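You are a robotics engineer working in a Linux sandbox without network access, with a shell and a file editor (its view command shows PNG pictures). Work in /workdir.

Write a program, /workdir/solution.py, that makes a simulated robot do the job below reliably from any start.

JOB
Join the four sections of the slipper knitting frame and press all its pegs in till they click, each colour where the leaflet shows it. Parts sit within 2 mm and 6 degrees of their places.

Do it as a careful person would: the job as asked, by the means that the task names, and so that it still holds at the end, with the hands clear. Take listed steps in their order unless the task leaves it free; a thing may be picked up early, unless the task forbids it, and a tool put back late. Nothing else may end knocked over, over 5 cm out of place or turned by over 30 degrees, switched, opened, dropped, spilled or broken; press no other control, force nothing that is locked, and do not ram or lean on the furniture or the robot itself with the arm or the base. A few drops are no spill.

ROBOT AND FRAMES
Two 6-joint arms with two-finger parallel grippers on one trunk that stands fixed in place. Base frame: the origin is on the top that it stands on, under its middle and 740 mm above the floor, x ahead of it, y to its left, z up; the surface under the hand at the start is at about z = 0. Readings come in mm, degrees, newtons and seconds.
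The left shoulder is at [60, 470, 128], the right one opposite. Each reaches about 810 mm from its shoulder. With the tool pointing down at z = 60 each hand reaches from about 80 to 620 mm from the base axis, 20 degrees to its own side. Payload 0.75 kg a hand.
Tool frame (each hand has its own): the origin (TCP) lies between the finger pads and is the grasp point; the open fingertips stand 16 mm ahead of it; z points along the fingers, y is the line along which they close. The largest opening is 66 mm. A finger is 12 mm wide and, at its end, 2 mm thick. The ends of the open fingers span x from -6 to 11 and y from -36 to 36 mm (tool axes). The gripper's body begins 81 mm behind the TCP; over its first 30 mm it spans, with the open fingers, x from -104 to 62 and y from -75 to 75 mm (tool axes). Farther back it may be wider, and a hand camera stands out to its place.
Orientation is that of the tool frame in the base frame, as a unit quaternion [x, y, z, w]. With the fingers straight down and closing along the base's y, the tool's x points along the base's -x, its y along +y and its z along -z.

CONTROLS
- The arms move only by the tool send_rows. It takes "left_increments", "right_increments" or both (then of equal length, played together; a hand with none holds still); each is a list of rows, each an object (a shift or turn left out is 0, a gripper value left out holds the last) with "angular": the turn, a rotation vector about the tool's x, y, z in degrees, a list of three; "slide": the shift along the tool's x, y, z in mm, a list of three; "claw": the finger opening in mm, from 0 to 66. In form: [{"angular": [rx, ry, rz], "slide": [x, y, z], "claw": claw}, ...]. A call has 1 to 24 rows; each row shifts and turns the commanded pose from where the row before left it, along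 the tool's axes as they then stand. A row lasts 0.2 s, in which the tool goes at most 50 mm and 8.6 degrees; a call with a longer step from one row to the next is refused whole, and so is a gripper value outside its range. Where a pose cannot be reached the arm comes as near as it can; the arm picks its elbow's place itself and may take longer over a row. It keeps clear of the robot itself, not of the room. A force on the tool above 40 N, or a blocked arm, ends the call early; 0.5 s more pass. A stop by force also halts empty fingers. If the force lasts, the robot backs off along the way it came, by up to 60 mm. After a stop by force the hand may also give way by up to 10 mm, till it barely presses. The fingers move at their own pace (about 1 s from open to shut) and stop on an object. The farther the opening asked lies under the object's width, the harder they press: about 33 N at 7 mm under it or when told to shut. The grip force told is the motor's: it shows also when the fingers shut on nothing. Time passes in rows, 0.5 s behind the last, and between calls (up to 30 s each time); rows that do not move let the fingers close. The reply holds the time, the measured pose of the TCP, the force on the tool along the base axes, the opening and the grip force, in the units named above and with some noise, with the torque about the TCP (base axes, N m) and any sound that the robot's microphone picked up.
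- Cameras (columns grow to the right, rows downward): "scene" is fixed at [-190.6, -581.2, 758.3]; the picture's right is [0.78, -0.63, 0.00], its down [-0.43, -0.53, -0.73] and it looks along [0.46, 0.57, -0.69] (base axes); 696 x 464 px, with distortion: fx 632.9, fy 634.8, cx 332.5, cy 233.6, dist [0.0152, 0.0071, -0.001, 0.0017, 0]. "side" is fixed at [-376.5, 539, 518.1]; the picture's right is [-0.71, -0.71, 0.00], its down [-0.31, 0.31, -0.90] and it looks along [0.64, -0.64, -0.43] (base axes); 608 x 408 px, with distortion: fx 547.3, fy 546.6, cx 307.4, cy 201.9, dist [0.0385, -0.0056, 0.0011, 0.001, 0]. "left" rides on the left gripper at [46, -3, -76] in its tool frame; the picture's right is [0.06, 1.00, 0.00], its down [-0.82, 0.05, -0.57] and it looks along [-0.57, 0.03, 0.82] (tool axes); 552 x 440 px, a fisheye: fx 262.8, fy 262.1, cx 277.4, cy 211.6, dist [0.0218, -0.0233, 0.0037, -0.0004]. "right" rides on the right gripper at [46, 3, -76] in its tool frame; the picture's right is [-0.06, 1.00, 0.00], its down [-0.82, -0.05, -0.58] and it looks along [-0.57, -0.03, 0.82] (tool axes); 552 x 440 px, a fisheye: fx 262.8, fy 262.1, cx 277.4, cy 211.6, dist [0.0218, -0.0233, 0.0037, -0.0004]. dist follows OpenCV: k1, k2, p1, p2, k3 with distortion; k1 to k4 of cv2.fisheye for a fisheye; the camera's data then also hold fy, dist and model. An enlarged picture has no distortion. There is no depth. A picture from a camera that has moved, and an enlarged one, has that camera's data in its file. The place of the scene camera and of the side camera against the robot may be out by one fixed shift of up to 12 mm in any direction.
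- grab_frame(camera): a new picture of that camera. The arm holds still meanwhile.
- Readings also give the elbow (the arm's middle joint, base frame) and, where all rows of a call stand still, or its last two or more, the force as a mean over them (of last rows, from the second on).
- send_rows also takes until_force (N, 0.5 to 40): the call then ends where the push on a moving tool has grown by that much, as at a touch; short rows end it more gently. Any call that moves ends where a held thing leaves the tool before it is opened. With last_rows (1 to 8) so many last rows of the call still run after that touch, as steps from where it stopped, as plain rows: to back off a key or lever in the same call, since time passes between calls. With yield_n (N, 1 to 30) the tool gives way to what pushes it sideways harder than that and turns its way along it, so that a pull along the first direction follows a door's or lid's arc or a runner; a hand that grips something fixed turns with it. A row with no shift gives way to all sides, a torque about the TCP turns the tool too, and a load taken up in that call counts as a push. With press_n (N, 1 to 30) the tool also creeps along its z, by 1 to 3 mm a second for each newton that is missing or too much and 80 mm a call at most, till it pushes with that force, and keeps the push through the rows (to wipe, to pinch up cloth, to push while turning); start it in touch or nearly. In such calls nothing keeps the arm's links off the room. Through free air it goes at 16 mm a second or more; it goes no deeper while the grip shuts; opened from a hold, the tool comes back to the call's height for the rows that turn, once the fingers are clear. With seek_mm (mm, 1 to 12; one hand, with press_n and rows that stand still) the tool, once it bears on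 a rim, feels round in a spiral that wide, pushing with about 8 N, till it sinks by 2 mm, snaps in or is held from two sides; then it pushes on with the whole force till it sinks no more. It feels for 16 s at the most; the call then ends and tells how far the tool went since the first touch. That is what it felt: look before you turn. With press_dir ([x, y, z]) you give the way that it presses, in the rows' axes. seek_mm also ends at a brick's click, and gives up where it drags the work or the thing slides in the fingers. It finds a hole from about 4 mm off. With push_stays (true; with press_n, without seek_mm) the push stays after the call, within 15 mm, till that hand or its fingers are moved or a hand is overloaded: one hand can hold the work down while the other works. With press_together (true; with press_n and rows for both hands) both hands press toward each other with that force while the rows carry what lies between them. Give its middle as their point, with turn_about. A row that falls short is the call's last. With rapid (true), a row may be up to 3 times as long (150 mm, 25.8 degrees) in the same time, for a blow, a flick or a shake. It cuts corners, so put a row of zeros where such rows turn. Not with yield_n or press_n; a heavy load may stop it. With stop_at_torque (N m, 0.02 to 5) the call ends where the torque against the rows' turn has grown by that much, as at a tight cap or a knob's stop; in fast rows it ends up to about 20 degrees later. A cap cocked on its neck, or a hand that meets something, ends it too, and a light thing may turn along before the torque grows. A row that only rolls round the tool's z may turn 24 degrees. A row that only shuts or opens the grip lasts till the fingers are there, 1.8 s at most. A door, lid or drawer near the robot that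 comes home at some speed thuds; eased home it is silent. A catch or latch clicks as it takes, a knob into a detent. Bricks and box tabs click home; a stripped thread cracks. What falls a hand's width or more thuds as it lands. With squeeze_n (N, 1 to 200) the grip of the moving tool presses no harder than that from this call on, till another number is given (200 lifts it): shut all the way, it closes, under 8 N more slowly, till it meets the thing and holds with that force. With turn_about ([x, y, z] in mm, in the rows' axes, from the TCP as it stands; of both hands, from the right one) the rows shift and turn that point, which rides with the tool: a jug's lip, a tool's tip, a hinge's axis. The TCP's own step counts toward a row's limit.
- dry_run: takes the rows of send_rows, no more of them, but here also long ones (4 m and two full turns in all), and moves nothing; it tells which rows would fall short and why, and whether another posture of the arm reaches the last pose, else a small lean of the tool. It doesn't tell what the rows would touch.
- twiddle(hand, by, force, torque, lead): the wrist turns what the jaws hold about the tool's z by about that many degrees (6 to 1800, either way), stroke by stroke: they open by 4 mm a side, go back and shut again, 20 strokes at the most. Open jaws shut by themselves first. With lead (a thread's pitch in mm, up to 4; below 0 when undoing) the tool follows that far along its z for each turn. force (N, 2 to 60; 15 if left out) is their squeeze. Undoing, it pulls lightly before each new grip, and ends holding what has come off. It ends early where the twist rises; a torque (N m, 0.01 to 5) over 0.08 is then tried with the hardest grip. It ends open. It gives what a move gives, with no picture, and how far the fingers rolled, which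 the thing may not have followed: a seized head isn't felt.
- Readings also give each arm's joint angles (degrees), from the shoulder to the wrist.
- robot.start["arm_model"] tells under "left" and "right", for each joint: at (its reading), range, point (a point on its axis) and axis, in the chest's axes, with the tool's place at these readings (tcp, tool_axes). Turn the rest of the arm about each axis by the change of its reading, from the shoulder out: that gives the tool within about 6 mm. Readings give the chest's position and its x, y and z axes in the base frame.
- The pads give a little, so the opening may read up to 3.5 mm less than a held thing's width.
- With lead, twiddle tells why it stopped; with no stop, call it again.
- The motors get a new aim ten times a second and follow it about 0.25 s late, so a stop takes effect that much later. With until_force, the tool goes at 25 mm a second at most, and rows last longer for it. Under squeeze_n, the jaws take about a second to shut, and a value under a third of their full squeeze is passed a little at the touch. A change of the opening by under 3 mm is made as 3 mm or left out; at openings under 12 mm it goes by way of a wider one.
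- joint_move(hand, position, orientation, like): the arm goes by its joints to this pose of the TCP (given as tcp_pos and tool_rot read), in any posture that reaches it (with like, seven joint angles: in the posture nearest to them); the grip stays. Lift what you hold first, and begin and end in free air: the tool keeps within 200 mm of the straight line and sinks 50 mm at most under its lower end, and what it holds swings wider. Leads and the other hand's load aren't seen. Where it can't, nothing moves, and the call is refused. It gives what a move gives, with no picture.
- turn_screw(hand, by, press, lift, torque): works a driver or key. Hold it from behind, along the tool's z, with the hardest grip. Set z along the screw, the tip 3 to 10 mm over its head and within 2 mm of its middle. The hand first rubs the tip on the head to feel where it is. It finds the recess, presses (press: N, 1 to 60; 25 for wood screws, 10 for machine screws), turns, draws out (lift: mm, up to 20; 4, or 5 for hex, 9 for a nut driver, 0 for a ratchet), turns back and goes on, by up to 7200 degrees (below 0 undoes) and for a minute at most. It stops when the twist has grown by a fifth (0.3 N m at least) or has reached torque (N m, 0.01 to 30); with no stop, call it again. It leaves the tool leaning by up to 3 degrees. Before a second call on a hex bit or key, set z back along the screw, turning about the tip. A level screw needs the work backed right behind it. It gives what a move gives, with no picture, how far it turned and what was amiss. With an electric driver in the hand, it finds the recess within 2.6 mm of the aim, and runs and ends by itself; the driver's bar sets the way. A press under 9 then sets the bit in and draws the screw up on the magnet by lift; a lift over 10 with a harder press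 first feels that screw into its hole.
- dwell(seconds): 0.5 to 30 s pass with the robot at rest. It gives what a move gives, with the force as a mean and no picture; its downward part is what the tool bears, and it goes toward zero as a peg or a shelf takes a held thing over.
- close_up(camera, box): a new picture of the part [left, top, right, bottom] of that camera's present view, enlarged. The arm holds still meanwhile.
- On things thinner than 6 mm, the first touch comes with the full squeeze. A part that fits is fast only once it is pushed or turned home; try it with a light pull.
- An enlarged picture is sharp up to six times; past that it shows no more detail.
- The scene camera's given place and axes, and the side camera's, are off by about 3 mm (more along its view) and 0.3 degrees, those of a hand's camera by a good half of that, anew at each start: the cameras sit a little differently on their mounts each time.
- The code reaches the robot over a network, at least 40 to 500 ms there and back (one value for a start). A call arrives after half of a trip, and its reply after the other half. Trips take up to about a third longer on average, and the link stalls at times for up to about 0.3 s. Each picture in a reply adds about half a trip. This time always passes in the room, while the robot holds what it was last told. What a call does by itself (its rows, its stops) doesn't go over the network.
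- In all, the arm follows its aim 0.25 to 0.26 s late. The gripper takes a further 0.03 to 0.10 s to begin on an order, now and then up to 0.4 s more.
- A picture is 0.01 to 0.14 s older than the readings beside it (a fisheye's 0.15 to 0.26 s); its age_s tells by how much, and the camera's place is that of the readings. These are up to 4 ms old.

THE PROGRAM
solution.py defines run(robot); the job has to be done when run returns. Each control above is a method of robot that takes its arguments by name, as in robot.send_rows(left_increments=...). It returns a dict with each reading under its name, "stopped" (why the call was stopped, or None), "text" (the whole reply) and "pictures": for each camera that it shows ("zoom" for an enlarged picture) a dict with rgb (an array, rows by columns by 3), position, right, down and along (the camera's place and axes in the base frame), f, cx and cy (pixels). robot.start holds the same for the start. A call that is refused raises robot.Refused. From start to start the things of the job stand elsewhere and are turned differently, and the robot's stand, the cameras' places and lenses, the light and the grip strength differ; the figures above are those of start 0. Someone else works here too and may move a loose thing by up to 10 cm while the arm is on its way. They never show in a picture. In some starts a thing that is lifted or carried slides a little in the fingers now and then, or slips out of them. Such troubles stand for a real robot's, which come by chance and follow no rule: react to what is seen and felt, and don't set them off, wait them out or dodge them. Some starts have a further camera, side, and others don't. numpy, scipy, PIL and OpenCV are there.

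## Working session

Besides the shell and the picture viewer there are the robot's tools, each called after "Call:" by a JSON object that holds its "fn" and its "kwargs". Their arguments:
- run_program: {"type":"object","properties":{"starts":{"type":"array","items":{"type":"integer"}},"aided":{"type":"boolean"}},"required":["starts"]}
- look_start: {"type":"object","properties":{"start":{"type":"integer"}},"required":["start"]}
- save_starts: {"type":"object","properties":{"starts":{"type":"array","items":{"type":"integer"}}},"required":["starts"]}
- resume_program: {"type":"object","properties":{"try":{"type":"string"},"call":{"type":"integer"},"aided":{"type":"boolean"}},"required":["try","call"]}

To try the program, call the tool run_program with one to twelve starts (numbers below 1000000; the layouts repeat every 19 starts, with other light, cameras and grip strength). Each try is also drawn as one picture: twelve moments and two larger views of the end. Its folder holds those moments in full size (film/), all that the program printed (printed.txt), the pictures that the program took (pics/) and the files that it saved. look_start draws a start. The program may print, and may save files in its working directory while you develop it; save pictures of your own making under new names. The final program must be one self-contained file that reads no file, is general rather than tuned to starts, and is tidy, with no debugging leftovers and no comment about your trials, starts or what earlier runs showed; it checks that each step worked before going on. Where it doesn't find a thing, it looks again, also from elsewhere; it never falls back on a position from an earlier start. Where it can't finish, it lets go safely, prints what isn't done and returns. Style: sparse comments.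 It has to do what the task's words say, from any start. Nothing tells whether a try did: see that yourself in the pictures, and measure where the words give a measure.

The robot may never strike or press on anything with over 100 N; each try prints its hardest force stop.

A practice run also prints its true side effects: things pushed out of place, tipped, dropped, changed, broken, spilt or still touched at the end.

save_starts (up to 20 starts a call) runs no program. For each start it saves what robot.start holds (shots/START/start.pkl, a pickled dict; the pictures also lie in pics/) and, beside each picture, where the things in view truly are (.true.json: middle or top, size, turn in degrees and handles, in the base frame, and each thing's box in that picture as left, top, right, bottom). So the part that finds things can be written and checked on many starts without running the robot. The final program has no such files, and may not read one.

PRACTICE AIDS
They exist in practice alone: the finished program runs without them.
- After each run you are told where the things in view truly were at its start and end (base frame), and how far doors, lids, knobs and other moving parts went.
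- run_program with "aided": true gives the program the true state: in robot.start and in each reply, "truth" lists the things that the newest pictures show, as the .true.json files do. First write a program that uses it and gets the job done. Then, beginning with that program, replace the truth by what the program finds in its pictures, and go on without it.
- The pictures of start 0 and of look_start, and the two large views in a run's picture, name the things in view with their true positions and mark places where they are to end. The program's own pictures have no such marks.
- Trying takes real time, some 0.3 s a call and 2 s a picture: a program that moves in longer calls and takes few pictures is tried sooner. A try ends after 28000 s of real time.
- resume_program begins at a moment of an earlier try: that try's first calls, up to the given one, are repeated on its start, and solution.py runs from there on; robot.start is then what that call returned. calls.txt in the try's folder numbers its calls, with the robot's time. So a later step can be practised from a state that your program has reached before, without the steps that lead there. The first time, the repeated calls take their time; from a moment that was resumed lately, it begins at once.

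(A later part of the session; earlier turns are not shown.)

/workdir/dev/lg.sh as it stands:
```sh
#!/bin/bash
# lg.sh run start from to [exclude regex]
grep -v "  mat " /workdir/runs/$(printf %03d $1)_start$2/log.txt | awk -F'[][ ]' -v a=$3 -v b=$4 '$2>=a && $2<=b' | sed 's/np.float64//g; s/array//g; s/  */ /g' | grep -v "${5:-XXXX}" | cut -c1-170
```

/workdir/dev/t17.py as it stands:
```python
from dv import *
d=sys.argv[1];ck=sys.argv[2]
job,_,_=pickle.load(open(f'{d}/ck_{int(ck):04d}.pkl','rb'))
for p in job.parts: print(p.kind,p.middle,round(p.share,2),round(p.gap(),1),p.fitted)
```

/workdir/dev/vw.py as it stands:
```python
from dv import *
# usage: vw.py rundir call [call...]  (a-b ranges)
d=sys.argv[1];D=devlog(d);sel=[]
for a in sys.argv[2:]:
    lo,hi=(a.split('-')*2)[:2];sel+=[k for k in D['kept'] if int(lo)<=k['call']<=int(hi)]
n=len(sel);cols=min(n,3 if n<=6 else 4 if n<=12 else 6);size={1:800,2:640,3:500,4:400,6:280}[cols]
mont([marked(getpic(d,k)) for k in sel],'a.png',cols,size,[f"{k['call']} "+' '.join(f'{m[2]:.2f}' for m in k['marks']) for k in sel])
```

View /workdir/v/a.png

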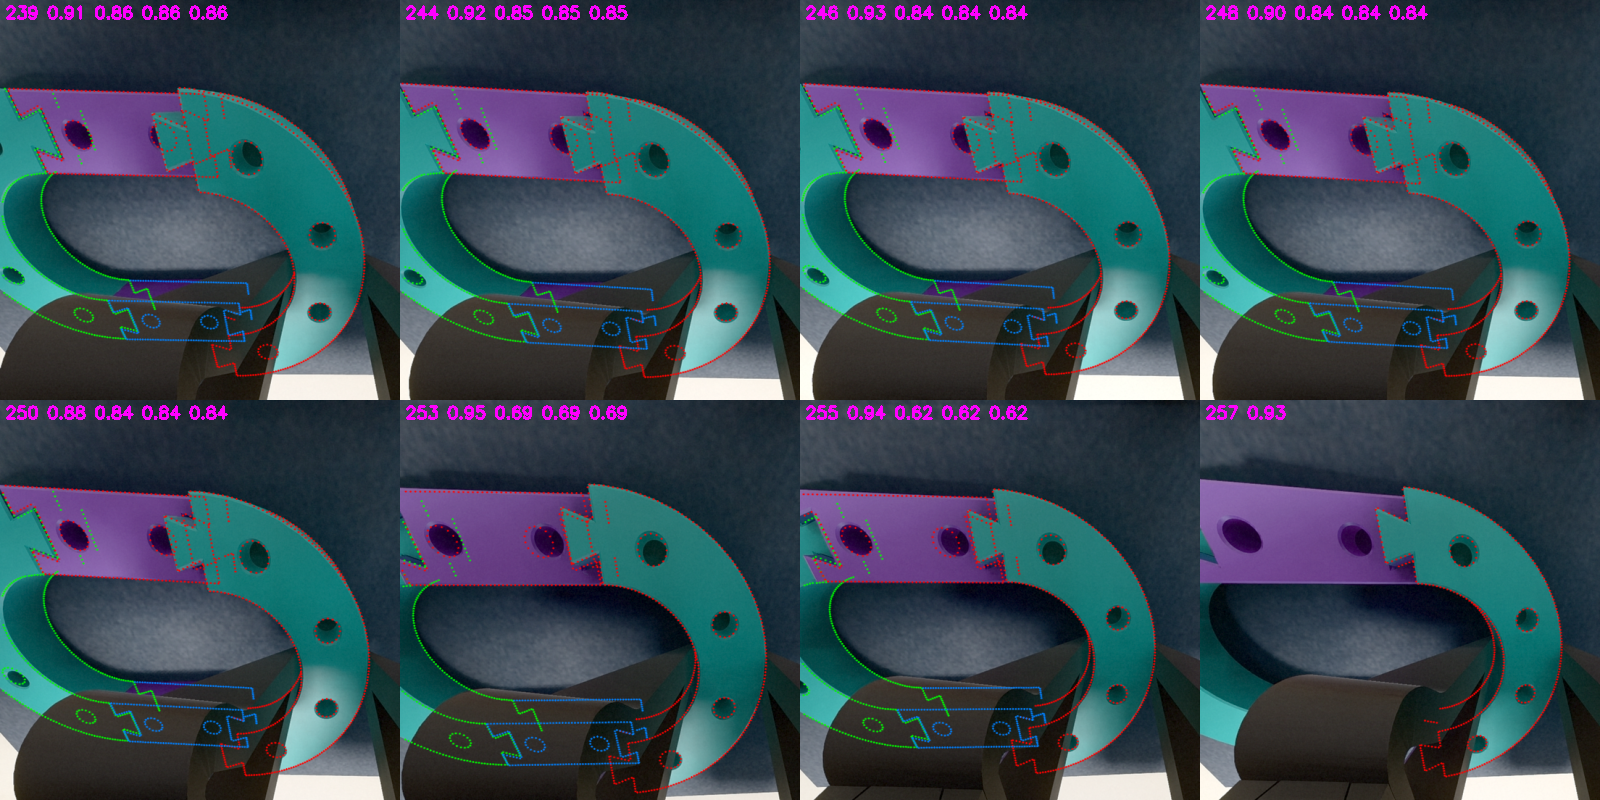

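```bash
cd /workdir && for s in 3 4 5 7 12 14 15; do echo "== $s"; awk '/STEP add_section \(3/{p=1} /STEP fit_peg/{p=0} p' runs/018_start$s/log.txt | sed 's/np.float64//g; s/array//g; s/  */ /g' | awk '/miss/{m=$0} /entered/{if(m)print m; m=""} /entered|seated|SETBACK|joined|take plain/{print}' | cut -c1-190; done
```

```text
== 3
[242 536] take plain [-58.29 -24.67 16.62] left cost 0.0 37.5 0
[264 575] miss [-0.19 -0.45] [-0.14 -0.12 -0.03] 6.0
[266 577] entered? 0 [-0.57 -0.14 -3.01] [-0.63 1.22 -1. ] [-1. 2.4 -0.6]
[269 583] seated [ 0.74 -0.32 0.44 0.27 0.38 -0.55] [-0.2 -1.4 5.7]
[274 591] joined [([-0.78, 0.26, 0.19, 0.27, 0.14, -0.05]), ([ 0.18, -0.07, 0.26, -0.29, 0.19, 0.17]), ([ 0.58, -0.01, 0.38, -0.2 , -0.39, 0.7 ])]
== 4
[249 532] take plain [48.27 -1.6 16.39] left cost 0.0 37.5 0
[271 571] miss [ 0.16 -0.39] [-0.12 0.17 0.16] 5.4
[273 573] entered? 0 [-0.91 0.08 -3.39] [-0.86 0.76 -0.46] [-0.7 1. -0.8]
[276 578] seated [ 1.4 -0.67 9.56 2.55 -1.38 -1.98] [-0.4 1.5 17.4]
[278 581] seated [ 0.82 -0.49 8.86 4.02 -1.51 -1.67] [-0.3 0.8 22.1]
[280 583] seated [ 0.43 -0.23 8.46 4.83 -1.6 -1.45] [-0.3 1.4 29.8]
[280 583] SETBACK the plain section has stuck in its joint
[290 602] take plain [-71.39 -49.53 16.62] left cost 2.0 37.5 0
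[305 629] miss [ 0.27 -0.06] [-0.08 0.31 0.06] 5.9
[307 631] entered? 0 [ 0.03 0.18 -4.93] [-1.05 1.04 0.29] [ 0.8 -1.1 -0.9]
[310 636] seated [ 1.1 0.43 9.1 3.88 -1.48 -0.19] [-2.8 2.5 16. ]
[312 639] seated [ 1.09 0.44 8.87 3.92 -1.61 -0.26] [-1.2 1. 22.8]
[314 641] seated [ 0.95 0.56 8.51 4.23 -1.83 -0.27] [-1.2 1.7 29.3]
[314 641] SETBACK the plain section has stuck in its joint
[324 660] take plain [-83.73 -59.24 16.88] left cost 2.1 37.5 0
[344 694] miss [-0.02 -0.12] [-0.18 0.01 -0.05] 4.3
[346 696] entered? 0 [-0.19 -0.32 -3.57] [-0.63 0.99 0.62] [-1.2 0.8 -0.7]
[349 701] seated [ 1.35 0.29 9.08 3.61 -1.49 -0.55] [-0.2 2.1 18. ]
[351 704] seated [ 1.15 0.36 8.76 3.87 -1.52 -0.35] [-1.9 1.7 23.3]
[353 707] seated [ 0.82 0.51 8.11 4.46 -1.82 -0.31] [-1.6 1.4 28.2]
[353 707] SETBACK the plain section has stuck in its joint
[363 727] take plain [-58.35 -49.54 16.66] left cost 1.0 37.5 0
[376 750] miss [-0.22 0.2 ] [-0.2 0.42 0.11] 4.8
[378 753] entered? 0 [ 0.05 -0.47 -0.44] [ 0.78 0.17 -0.42] [ 1.1 -1. 0.2]
[380 755] entered? 3 [ 0.16 -0.21 -1.23] [ 0.75 0.2 -0.46] [ 0.4 -0.1 4.2]
[382 757] entered? 3 [-0.33 0.4 -3.58] [ 0.59 0.66 -0.43] [-0.6 -1.4 1.9]
[385 762] seated [ 1.82 0.01 7.24 1.36 -1.22 -1.29] [-1.3 2.2 14.6]
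[387 765] seated [ 1.45 0.22 6.21 2.74 -1.55 -0.73] [-1.3 1.1 19.6]
[389 767] seated [ 0.27 0.49 4.89 3.84 -1.96 -0.7 ] [-1.2 1. 27. ]
[389 767] SETBACK the plain section has stuck in its joint
[399 786] take plain [-82.55 -60.48 16.84] left cost 5.7 37.5 0
[411 810] SETBACK stopped in row 9 (left hand): the held thing left the tool; the commanded pose is now the measured one
[416 822] take plain [-53.17 71.63 25.42] left cost 1.3 37.5 0
[451 880] take plain [-82.66 -49.67 16.72] left cost 0.0 37.5 0
[473 918] miss [-0.22 0.1 ] [-0.05 0.43 0.32] 6.7
[475 920] entered? 0 [ 0. -0.27 -5.07] [-0.96 0.87 0.17] [ 0.9 -1.3 0.3]
[478 925] seated [ 0.8 -0.22 0.65 0.01 0.19 0.23] [0.1 0.6 3.3]
[483 933] joined [([-0.04, 0.49, 0.16, 0.24, 0.18, -0.45]), ([-0.06, 0.08, 0.08, -0.31, -0.18, -0.27]), ([ 0.36, -0.7 , 0.25, -0.05, -0.26, 0.22])]
== 5
[278 612] take plain [109.8 134.43 15.33] left cost 3.0 37.5 0
[304 658] miss [0.39 0.59] [-0.22 0.48 0.05] 5.7
[307 662] entered? 0 [-0.54 0.64 -4.58] [-0.95 0.9 0.38] [-0.4 -0.4 -0.3]
[310 667] seated [ 0.9 -0.42 0.9 0.56 0.09 -1.51] [ 0.6 -1.8 4.5]
[315 675] joined [([-0.77, -0.42, 0.19, 0.27, 0.12, 1.21]), ([-0.31, -0.62, 0.21, -0.12, 0.35, 1.21]), ([ 0.69, 0.96, 0.04, -0.34, -0.06, -0.14])]
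== 7
[262 589] take plain [-33.16 254.1 17.53] left cost 0.0 37.5 0
[283 625] miss [ 0.3 -0.01] [-0.01 -0.35 0.17] 3.7
[285 627] entered? 0 [-0.54 0.18 -4.46] [-0.82 1.94 -1. ] [-1.7 2.7 -1.8]
[288 632] seated [ 0.62 -0.35 0.25 0.11 0.48 -1.03] [ 1. -2.6 6.9]
[293 639] joined [([-0.09, 0.55, 0.11, 0.14, 0.07, -0.43]), ([ 0.4 , -0.01, 0.09, -0.16, -0.01, 0.11]), ([ 0.27, -0.57, -0.13, -0.37, 0.13, -0.4 ])]
== 12
[205 487] take plain [106.26 251.07 16.17] left cost 3.0 37.5 0
[223 518] miss [ 0.16 -0.09] [ 0.11 -0.31 -0.04] 5.0
[225 521] entered? 0 [ 0.01 0.52 -3.56] [-0.46 1.44 0.09] [-1.1 1.2 -1.3]
[228 526] seated [ 0.38 -0.46 0.79 0.63 -0.02 -0.05] [ 0. -0.1 5.3]
[233 534] joined [([-0.09, 0.07, 0.22, 0.26, 0.16, -0.04]), ([-0.44, -0.14, 0.11, -0.09, 0.21, 0.19]), ([ 0.59, -0. , 0.61, -0.38, -0.61, -0.31])]
== 14
[251 594] take plain [36.75 -1.05 17.01] left cost 0.0 37.5 0
[271 633] miss [ 0.35 -0.33] [ 0.06 0.5 -0.03] 5.2
[273 636] entered? 0 [ 0.2 1.2 -3.96] [-0.78 0.57 1.18] [-0.9 0.4 -0.5]
[276 641] seated [-0.05 0.37 0.08 0.12 0.34 -0.21] [ 0.3 -0.4 6.9]
[281 649] joined [([-0.34, 0.36, 0.07, 0.04, 0.1 , -0.54]), ([-0.48, -0.03, -0.13, 0.12, -0.08, -0.37]), ([ 0.14, -0.44, 0.5 , -0.04, -0.51, -0.41])]
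== 15
[237 544] take plain [-27.26 -87.78 16.51] left cost 1.7 37.5 0
[256 590] miss [0.09 0.13] [-0.39 0.39 -0.01] 6.3
[258 592] entered? 0 [-0.61 -0.98 -2.83] [-0.84 1.01 0.84] [-1.2 0. 0.1]
[261 598] seated [-0.34 -0.55 0.29 -0.38 0.09 -0.82] [ 0.7 -0.4 6.1]
[266 607] joined [([ 0.63, -0.36, 0.24, 0.27, 0.13, 0.31]), ([-0.18, -0.39, 0.13, -0.15, 0.01, 0.88]), ([-0.62, 0.52, 0.44, 0.16, -0.47, -1.01])]
```

```bash
cd /workdir/dev && python vw.py ../runs/018_start4 240-249 273-280 307-310 475-483; grep -n "site\|'lugged': " ../runs/018_start4/log.txt | cut -c1-200; bash lg.sh 18 4 389 460 "miss\|^.\{8,12\} \(lugged\|straight\)\|frame 0\|in hand"
```

```text
75:[97 230] {'lugged': 0, 'plain': 0, 'straight': 0, 'white': 0, 'orange': 1, 'yellow': 0}
76:[97 230] site left [-58.  211.5] 90.0 cost 12.16
[389 767] seated [ 0.27 0.49 4.89 3.84 -1.96 -0.7 ] [-1.2 1. 27. ]
[389 767] SETBACK the plain section has stuck in its joint
[393 777] down [ 1.07 -0.05 0.21] [ 0. -1.5 0. ]
[397 782] refit plain [((0.95), (-0.2), ([ 0.35, -0.43, -0.16]))]
[399 786] STEP add_section (3,)
[399 786] take plain [-82.55 -60.48 16.84] left cost 5.7 37.5 0
[401 792] refit plain [((0.86), (-1.1), ([-0.36, -0.85, -0.42]))]
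[407 803] at grasp [-0.2 0.46 -0.77] [-0.9 2.4 0. ]
[409 807] opening 22.1 33.1
[411 810] SETBACK stopped in row 9 (left hand): the held thing left the tool; the commanded pose is now the measured one
[412 813] seek plain [-32.68 106.32 62.01]
[414 815] gone white [-92.06 70.43 14.36]
[414 815] gone white [-10.96 55.55 14.15]
[416 822] STEP add_section (3,)
[416 822] take plain [-53.17 71.63 25.42] left cost 1.3 37.5 0
[418 828] refit plain [((0.94), (-0.4), ([0.09, 0.58, 0.04]))]
[422 835] at grasp [-0.35 0.84 -0.13] [-1. 0.6 -0.3]
[424 839] opening 22.4 33.2
[429 846] down [ 1.07 -1.1 -0.06] [ 0.2 -1.1 -1.2]
[433 851] refit plain [((0.96), (-0.5), ([ 0.22, -0.53, -0.28]))]
[433 851] take white [-27.86 86.42 15.08] left cost 1.0 26.2 0
[435 855] refit white [((0.99), (0.7), ([ 1.44, 0.61, -0.13]))]
[440 864] at grasp [ 0.26 -1.21 0.05] [ 2.2 -2.9 0.6]
[442 867] opening 7.8 32.9
[447 876] down [ 0.1 -0.82 0.38] [-0.7 1.4 -0.5]
[451 880] refit white [((0.98), (0.9), ([0.18, 0.16, 1.07]))]
[451 880] take plain [-82.66 -49.67 16.72] left cost 0.0 37.5 0
[453 884] refit plain [((0.94), (-0.6), ([-0.07, 0.15, -0.11]))]
[458 894] at grasp [-0.56 -0.38 0. ] [-0.1 -0.6 0.9]
[460 897] opening 22.1 32.9
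```

View /workdir/v/a.png

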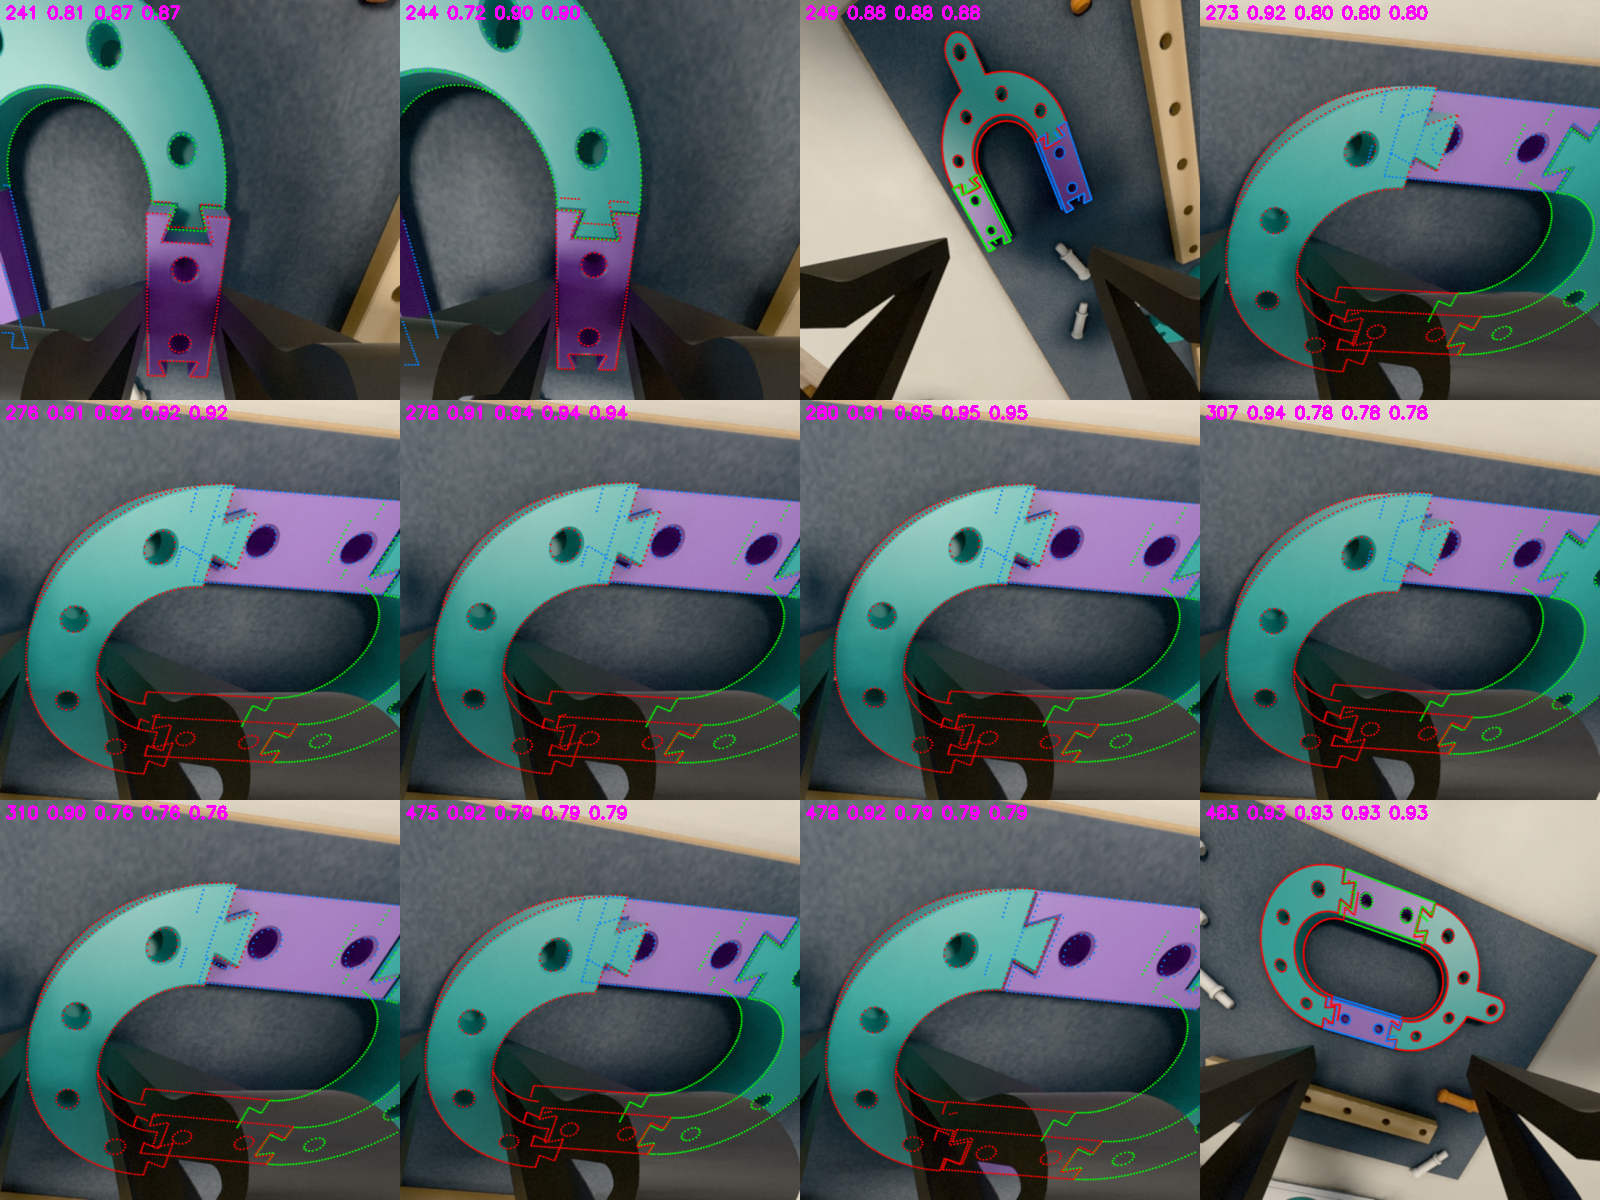

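```bash
cd /workdir/dev && bash lg.sh 18 4 40 200 "miss\|frame 0\|in hand\|calibrated\|opening\|at grasp" | head -50; python t17.py ../runs/018_start4 97;  python vw.py ../runs/018_start4 20-52
```

```text
[48 89] == checkpoint 
[48 89] STEP survey (<sol.Arm object at 0x7f6fb8ed3110>,)
[97 230] == checkpoint 
[97 230] {'lugged': 0, 'plain': 0, 'straight': 0, 'white': 0, 'orange': 1, 'yellow': 0}
[97 230] site left [-58. 211.5] 90.0 cost 12.16
[97 230] STEP add_section (0,)
[97 230] take white [-29.01 104.13 13.87] left cost 0.7 26.2 0
[100 256] refit white [((1.0), (0.3), ([ 0.95, -0.55, 0.67]))]
[111 276] down [ 0.47 -0.65 0.3 ] [-1. 1. -0.6]
[115 282] refit white [((0.98), (0.5), ([0.28, 0.81, 0.84]))]
[115 282] take plain [-61.75 267.74 17.33] left cost 7.5 37.5 0
[118 291] refit plain [((0.88), (-0.4), ([ 0.32, -0.14, -0.5 ]))]
[128 312] down [ 0.34 -2. 0.85] [ 2.2 -3.2 0.2]
[132 317] refit plain [((0.87), (-0.9), ([-0.08, 0.48, -0.61]))]
[132 317] take lugged [-65.84 -80.63 16.87] left cost 2.2 37.5 0
[134 322] refit lugged [((0.91), (-0.7), ([-0.74, 0.42, -0.27]))]
[147 347] down [-1.02 -0.08 -0.27] [-0.7 0.3 -1.1]
[151 352] refit lugged [((0.92), (-0.2), ([ 0.18, 0.23, -0.09]))]
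[153 355] lugged 0.93 [-0. 0. -0. -0. -0.02 -0.01]
[153 355] joined []
[153 355] == checkpoint 
[153 355] STEP add_section (1,)
[153 355] take straight [ -45.56 -180.18 15.39] right cost 1.2 36.3 0
[156 363] refit straight [((0.91), (-1.0), ([-2.62, 0.61, 1.1 ]))]
[166 380] down [ 0.16 -0.86 -0.42] [-2.3 -1.7 0.6]
[170 385] refit straight [((0.93), (-1.3), ([-0.5 , 0.32, -0.87]))]
[170 385] take straight [-60.32 -84.56 16.13] left cost 0.0 36.3 0
[173 396] refit straight [((0.87), (-1.0), ([ 0.67, -0.23, -0.01]))]
[192 429] entered? 0 [-0.31 0.75 -3.4 ] [ 1.05 -1.04 0.14] [ 1.8 -2.1 -1.1]
[195 434] seated [ 0.84 -0.01 0.47 -1.8 -0.03 -0.2 ] [0.5 0.3 4.1]
[200 442] lugged 0.97 [ 0.01 -0. -0. -0. -0.01 -0.08]
[200 442] straight 0.95 [-0.03 0.03 -0. 0. -0. 0.47]
[200 442] joined [([ 0.75, -0.01, 0.17, 0.22, 0.08, 0.34])]
[200 442] == checkpoint 
[200 442] STEP add_section (2,)
[200 442] take straight [ -13.05 -312.81 13.34] right cost 2.8 36.3 0
white [-92.06  70.43  14.36] 1.0 0.2 False
white [-29.01 104.13  13.87] 0.99 -0.1 False
white [-10.96  55.55  14.15] 0.98 -0.2 False
white [-9.55 25.26 13.73] 0.95 -0.7 False
plain [-61.75 267.74  17.33] 0.95 -0.1 False
orange [ 21.3  280.07  13.81] 0.99 -0.7 False
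white [103.16 283.54  15.09] 1.0 1.0 False
yellow [113.99  27.44  11.45] 1.0 -2.4 False
white [ 92.65 -98.33  14.16] 1.0 0.1 False
white [  4.84 -60.67  12.59] 0.99 -1.5 False
lugged [-65.84 -80.63  16.87] 0.96 -0.9 False
straight [ -45.56 -180.18   15.39] 0.93 -1.7 False
orange [ 156.09 -261.62    2.6 ] 0.98 -4.9 False
white [ 150.98 -222.01    5.24] 0.9 -0.9 False
orange [ 104.76 -316.91   13.04] 1.0 -0.7 False
straight [ -13.05 -312.81   13.34] 0.93 -3.8 False
```

View /workdir/v/a.png

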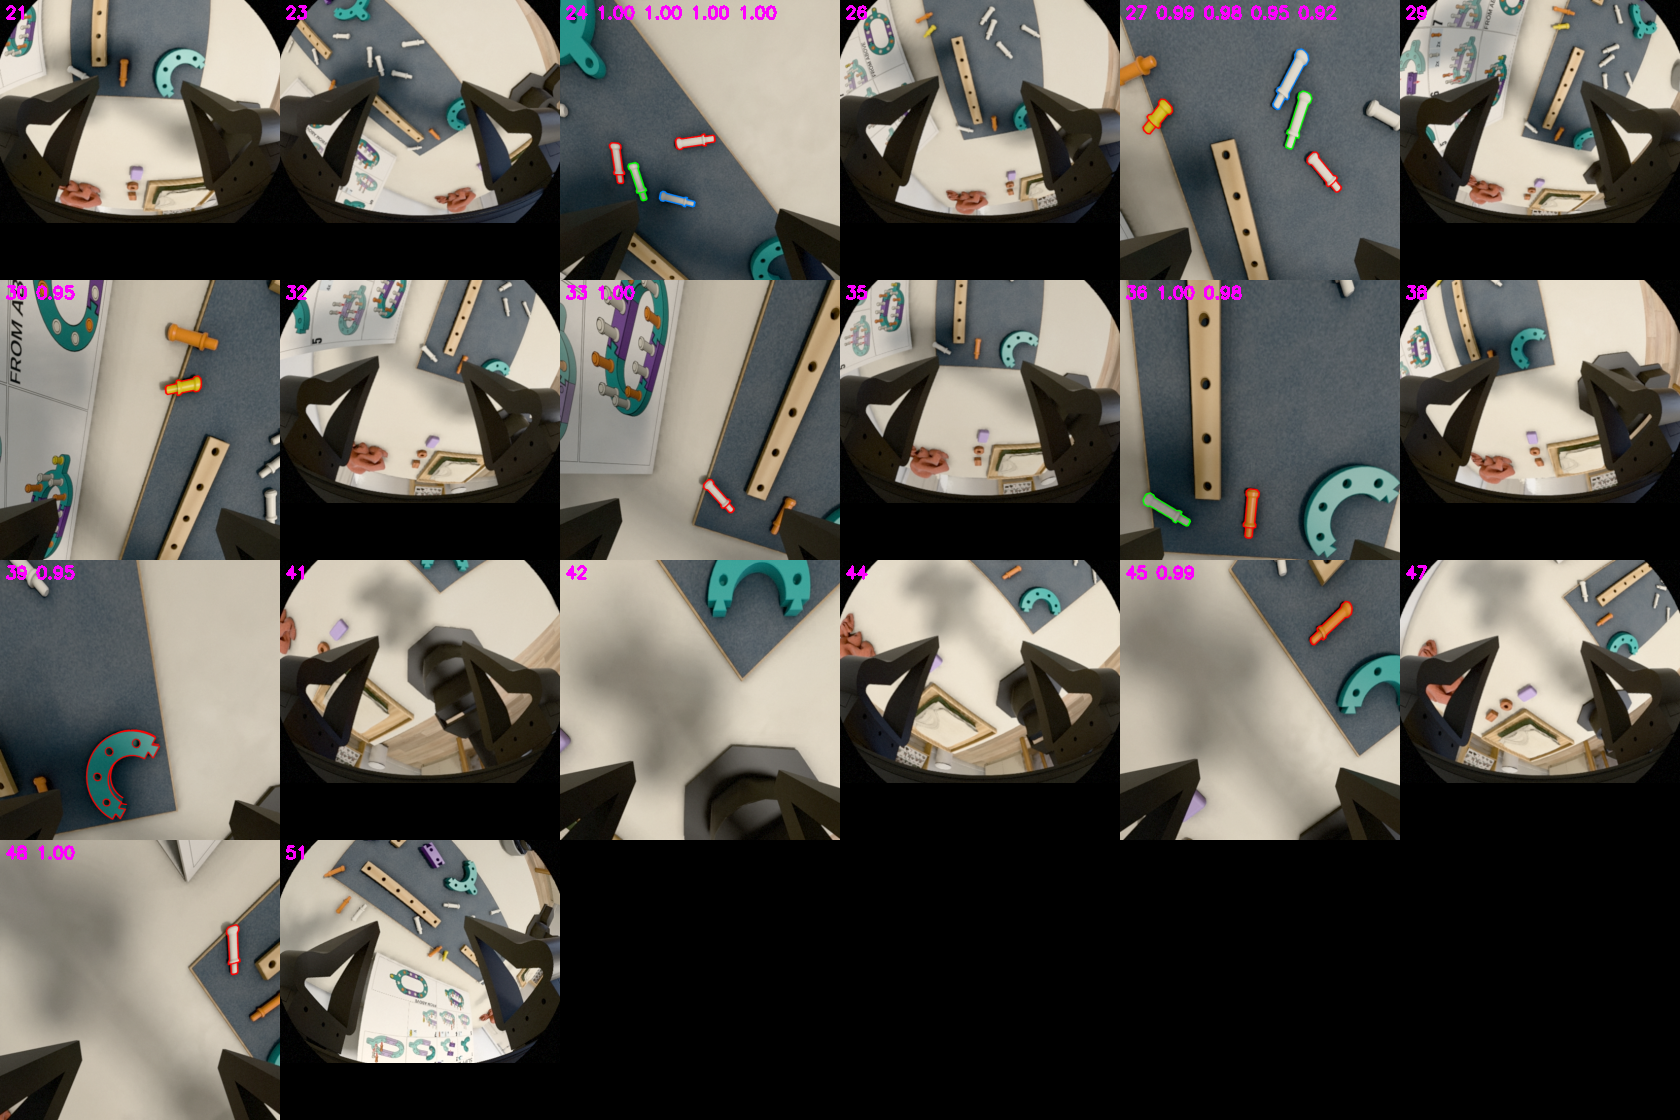

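```bash
cd /workdir/dev && python vw.py ../runs/018_start4 98-116 148-154 199-201 248-250; bash lg.sh 18 4 200 250 "miss\|frame 0\|in hand\|calibrated\|opening\|at grasp"
```

```text
[200 442] lugged 0.97 [ 0.01 -0. -0. -0. -0.01 -0.08]
[200 442] straight 0.95 [-0.03 0.03 -0. 0. -0. 0.47]
[200 442] joined [([ 0.75, -0.01, 0.17, 0.22, 0.08, 0.34])]
[200 442] == checkpoint 
[200 442] STEP add_section (2,)
[200 442] take straight [ -13.05 -312.81 13.34] right cost 2.8 36.3 0
[203 451] refit straight [((0.96), (-1.2), ([-0.56, 0.84, 2.72]))]
[213 469] down [ 1.06 0.63 -0.38] [-1.3 -1.4 0.1]
[217 473] refit straight [((0.89), (-1.0), ([-1.34, 0.14, -0.42]))]
[217 473] take straight [-96.26 -95.22 16.58] left cost 0.0 36.3 0
[220 483] refit straight [((0.93), (-1.2), ([ 2.56, -0.38, -0.28]))]
[241 519] entered? 0 [-0.79 0.85 -3.07] [ 1.26 -0.84 -0.41] [-0.3 0.6 -2.5]
[244 524] seated [ 0.9 -0.12 0.16 -0.21 0.23 0.41] [1. 1.4 5.9]
[249 532] lugged 0.99 [-0.01 -0.07 -0.01 -0. -0.01 0.12]
[249 532] straight 0.88 [-0.05 0.52 -0. 0. -0. -1.04]
[249 532] straight 0.92 [ 0.08 0.01 0. 0. 0. -0.13]
[249 532] joined [([ 0.78, 0.63, 0.19, 0.22, 0.09, -0.82]), ([ 0.91, -0.13, 0.1 , -0.33, -0.25, 0.5 ])]
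[249 532] == checkpoint 
[249 532] STEP add_section (3,)
[249 532] take plain [48.27 -1.6 16.39] left cost 0.0 37.5 0
```

View /workdir/v/a.png

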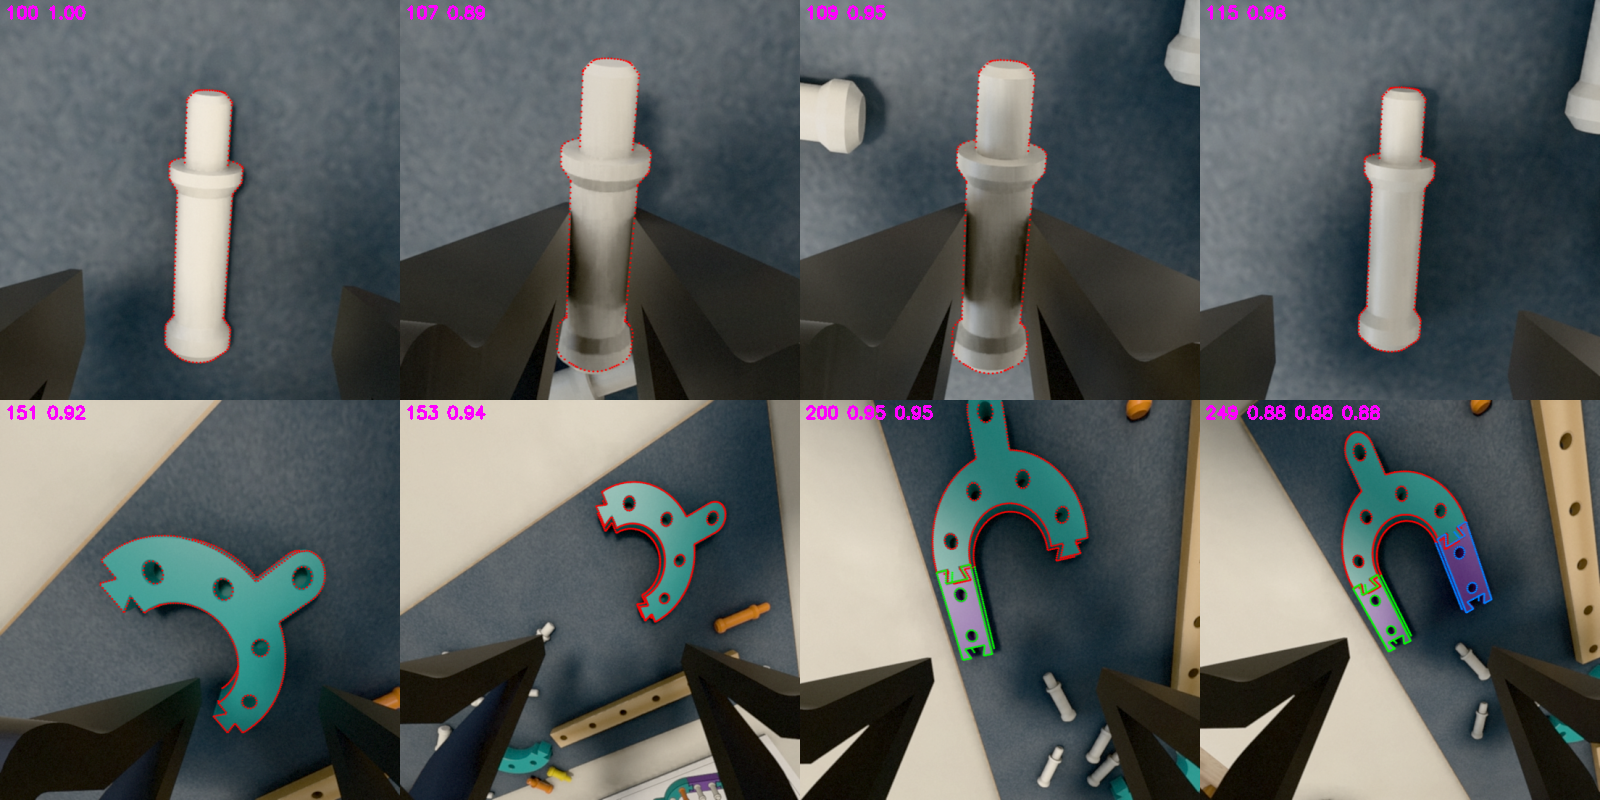

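```bash
cd /workdir/dev && bash lg.sh 18 7 440 470 "miss\|^.\{8,12\} \(lugged\|straight\|plain\)\|frame 0"; bash lg.sh 18 7 540 560 "miss\|^.\{8,12\} \(lugged\|straight\|plain\)\|frame 0"; bash lg.sh 18 15 615 655 "miss\|^.\{8,12\} \(lugged\|straight\|plain\)\|frame 0";  python vw.py ../runs/018_start7 460-468 550-556 582-584 612-613 631-632
```

```text
[443 921] in hand orange 0.87 [-0.28 0.04 0.22 0.04 1.57 0.04]
[443 921] entered? 0 [-0.26 0.22 -2.12] [1.05 1.64 0.09] [-0.1 0.7 2. ]
[445 923] in hand orange 0.83 [-0.01 -0. -0.05 0.04 -0.35 0.04]
[445 923] entered? 8 [ 0.25 1.49 -3.78] [ 1.26 1.85 -1.44] [-0.7 -1.4 6.8]
[447 926] in hand orange 0.76 [-0.02 0.03 0.08 -0.08 -0.1 -0.09]
[447 926] entered? 5 [ 0.34 1.71 -5.15] [ 1.46 1.79 -1.69] [ 0.9 -1.5 10.5]
[452 935] peg (0, 3) 0.64 [-0.17 0.37 5.06 3.02 0.58 0.02]
[457 946] push [-0.18 0.93 -1.37] [-1.5 1.8 11.1] None
[458 947] push [-0.12 1.38 -5.2 ] [ 0.1 -0.1 12.3] snap
[459 949] == checkpoint 
[459 949] STEP fit_peg ((1, 0),)
[459 949] take white [-72.07 299.57 15.02] left cost 0.0 26.2 0
[461 954] refit white [((0.9), (0.5), ([ 0.11, -0.33, -0.43]))]
[465 962] at grasp [-0.64 -0.92 -0.35] [-1.4 -0.3 0.4]
[467 965] opening 7.7 32.9
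[468 965] in hand white 0.73 [-0.61 -0.35 -0.94 -0.36 -1.17 -0.37]
[468 965] SETBACK the white part sits badly in the fingers
[540 1098] peg (1, 1) 0.71 [ 0.38 -0.45 7.93 1.17 -1.61 0.01]
[544 1106] push [ 0.16 0.93 -2.93] [ 1.1 -1. 9.1] None
[545 1108] push [-1.78 3.39 -7.63] [-0.5 -0.7 9.2] snap
[546 1110] == checkpoint 
[546 1110] STEP fit_peg ((2, 0),)
[546 1110] take white [ 92.05 115.2 15.18] left cost 2.5 26.2 0
[549 1118] refit white [((0.87), (0.7), ([-1.2 , 0.34, -0.41]))]
[551 1122] at grasp [ 0.26 0.17 -0.54] [-0.5 2.4 -0.3]
[553 1126] opening 7.7 33.2
[554 1126] in hand white 0.74 [-0.53 -0.34 -1.45 0.26 0.05 0.53]
[554 1126] spin 100 -1.7
[556 1132] in hand white 0.87 [-0.23 0.03 0.63 -0.11 0.12 -0.11]
[556 1132] SETBACK the white part sits badly in the fingers
[616 1342] down [ 1.17 -0.44 0.46] [ 0. -1.5 3.3]
[620 1348] refit white [((0.99), (0.5), ([0.39, 0.9 , 0.54]))]
[620 1348] take white [-94.4 -95.55 14.54] left cost 0.0 26.2 0
[624 1360] refit white [((0.9), (0.8), ([ 0.83, -0.64, 0.28]))]
[629 1370] at grasp [ 0.44 -0.01 -1.23] [ 2.2 -1.3 -0.8]
[631 1374] opening 7.6 32.9
[632 1374] in hand white 0.78 [-0.29 -0.23 -0.74 0.24 0.12 -0.32]
[632 1374] SETBACK the white part sits badly in the fingers
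[636 1385] down [ 0.61 -0.59 2.12] [ 0. -0.1 0.1]
[640 1390] refit white [((0.9), (0.8), ([ 2.58, -1.54, 0.84]))]
[643 1398] STEP fit_peg ((3, 1),)
[643 1398] take white [-80.79 -62.19 14.84] left cost 2.0 26.2 0
[646 1406] refit white [((0.9), (0.7), ([-0.27, -0.49, -0.15]))]
[650 1415] at grasp [ 0.65 -0.21 0.02] [-0.2 1.1 -0.7]
[652 1419] opening 7.6 32.5
[653 1419] in hand white 0.77 [-0.35 0.1 -0.82 -0.63 -0.91 -1.36]
[653 1419] SETBACK the white part sits badly in the fingers
```

View /workdir/v/a.png

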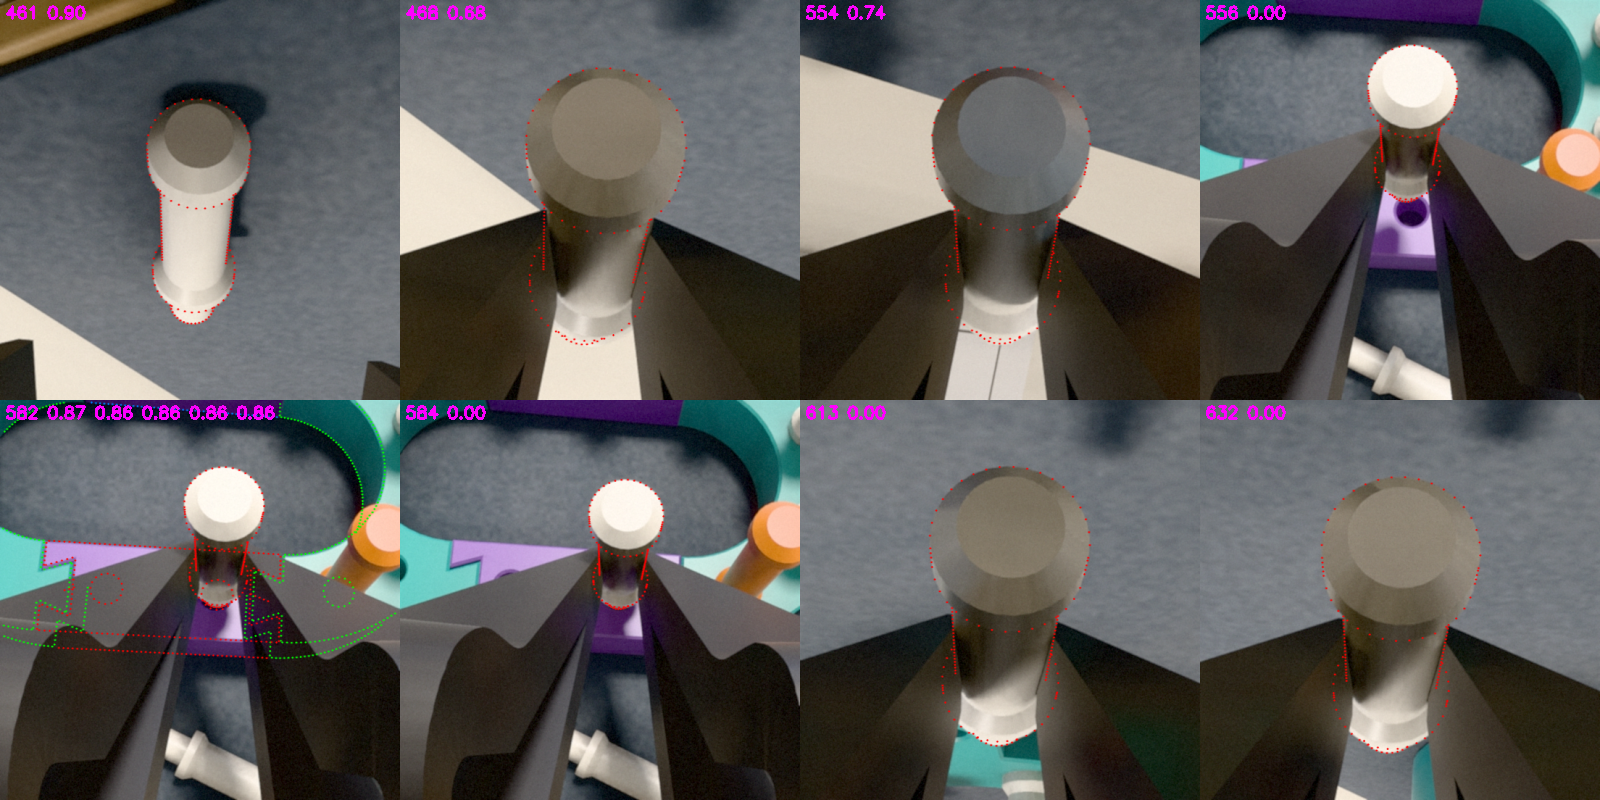

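```bash
cd /workdir/dev && bash lg.sh 18 7 700 775 "miss\|^.\{8,12\} \(lugged\|plain\)" | cut -c1-130;  python vw.py ../runs/018_start7 712-774
```

```text
[702 1417] refit white [((0.96), (0.8), ([0.35, 0.01, 0.98]))]
[702 1417] take white [ 37.21 -35.64 14.98] left cost 0.0 26.2 0
[704 1421] refit white [((0.9), (0.6), ([-0.83, -0.6 , -0.33]))]
[708 1428] at grasp [ 0.42 -0.11 0.27] [-0.6 0.3 -0.5]
[710 1431] opening 7.7 33.0
[711 1431] in hand white 0.83 [-0.39 -0.55 -0.78 -0.48 0.25 0.53]
[711 1431] spin 90 -1.6
[713 1437] in hand white 0.86 [-0.12 0. 0.14 0.11 -0.08 0.11]
[713 1437] frame 0.91 [ 0.8 -0.54 0.16 -0.15 -0.06 0.04]
[713 1437] straight 0.0 [ 0. -0. 0. 0. -0. -0.]
[715 1439] in hand white 0.86 [-0.02 0.02 0.12 -0.03 0.06 -0.03]
[715 1439] frame 0.92 [-0.23 0.66 0.03 0.05 0.17 0.09]
[715 1439] straight 0.0 [ 0. 0. 0. -0. -0. 0.]
[722 1450] in hand white 0.77 [-0.25 0.04 0.11 -0.17 1. -0.18]
[722 1450] SETBACK the white part sits badly in the fingers
[726 1461] down [1.3 0.66 0.53] [-0.5 -0.8 1.6]
[730 1466] refit white [((0.9), (0.6), ([0.35, 0.02, 0.59]))]
[732 1469] frame 0.55 [-1.49 -2.2 -0.82 -0.23 0.08 -2.77]
[732 1469] straight 0.41 [ 0.07 0.85 0. -0. 0. 0.44]
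[732 1469] straight 0.29 [ 0.06 -0.16 0. 0. 0. 0.62]
[732 1469] STEP fit_peg ((2, 0),)
[732 1469] take white [ 13.7 -47.24 14.59] left cost 2.0 26.2 0
[734 1474] refit white [((0.89), (0.6), ([-0.14, 0.11, 0.07]))]
[741 1486] at grasp [-0.82 0.34 0.4 ] [-1.6 4.8 0.4]
[743 1489] opening 7.7 32.9
[744 1489] in hand white 0.8 [-0.05 -0.47 -0.82 -0.3 0.19 0.34]
[744 1489] spin 100 -1.6
[746 1494] in hand white 0.86 [-0.17 0.02 0.37 0.01 -0.03 0.01]
[746 1494] frame 0.56 [ 0.4 2.48 1.52 0.11 -0.02 2.97]
[746 1494] straight 0.0 [ 0. 0. 0. -0. 0. -0.]
[750 1500] in hand white 0.84 [ 0.01 0.02 -0.07 -0.04 0. -0.04]
[750 1500] frame 0.62 [ 1.46 -1.25 2.29 -0.41 -0. -0.08]
[750 1500] straight 0.19 [-0. -0.21 -0. 0. -0. 0.14]
[754 1506] in hand white 0.9 [ 0.49 -0.18 -2.19 0.63 -5.55 0.63]
[754 1506] frame 0.6 [-0.1 -0.03 -0.04 -0.06 0.05 0.09]
[754 1506] straight 0.21 [-0.21 0.22 0. -0. -0. 0.24]
[754 1506] entered? 0 [-4.93 0.46 -4.82] [-1.77 -5.93 -0.38] [ 1.7 -1.2 -0.5]
[758 1512] in hand white 0.88 [ 0.01 0.01 0.04 -0.09 0.05 -0.08]
[758 1512] frame 0.55 [ 0.3 -0.09 0.41 0.07 -0.01 -0.1 ]
[758 1512] straight 0.07 [-0. -0. -0. 0. 0. -0.]
[761 1517] in hand white 0.87 [-0.05 0.22 0.14 -0.78 -0.12 -0.64]
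[761 1517] frame 0.57 [-0.26 0.09 -0.3 0.05 -0.1 -0.15]
[761 1517] straight 0.14 [ 0.03 -0.02 -0. -0. 0. -0.14]
[761 1517] entered? 0 [-1.56 0.22 -4.2 ] [ 0.05 -1.57 0.35] [-3.2 2.7 0. ]
[766 1527] frame 0.44 [-0.37 1.86 0.66 0.55 -0.11 1.57]
[766 1527] SETBACK the frame is not where it had been
[768 1530] frame 0.5 [-0.04 1.11 -0.21 0.53 -0.15 0.05]
[770 1534] frame 0.65 [-0.19 2.57 1.23 0.47 -0.1 1.09]
[770 1534] straight 0.7 [-0. -0.92 -0. 0.01 0. -0.38]
[770 1534] straight 0.58 [ 0.17 0.21 -0. -0. 0. 0.6 ]
[772 1539] frame 0.66 [-0.32 -0.4 -2.21 0.05 0.02 -0.02]
[772 1539] straight 0.78 [ 0.04 0.04 -0. 0. 0. 0.06]
[772 1539] straight 0.49 [ 0.02 -0.94 0. 0. 0. 0.08]
[772 1539] STEP fit_peg ((2, 0),)
[774 1542] frame 0.45 [ 0.87 -0.12 -2.27 -0.13 -0.09 0.74]
[774 1542] SETBACK the frame is not where it had been
```

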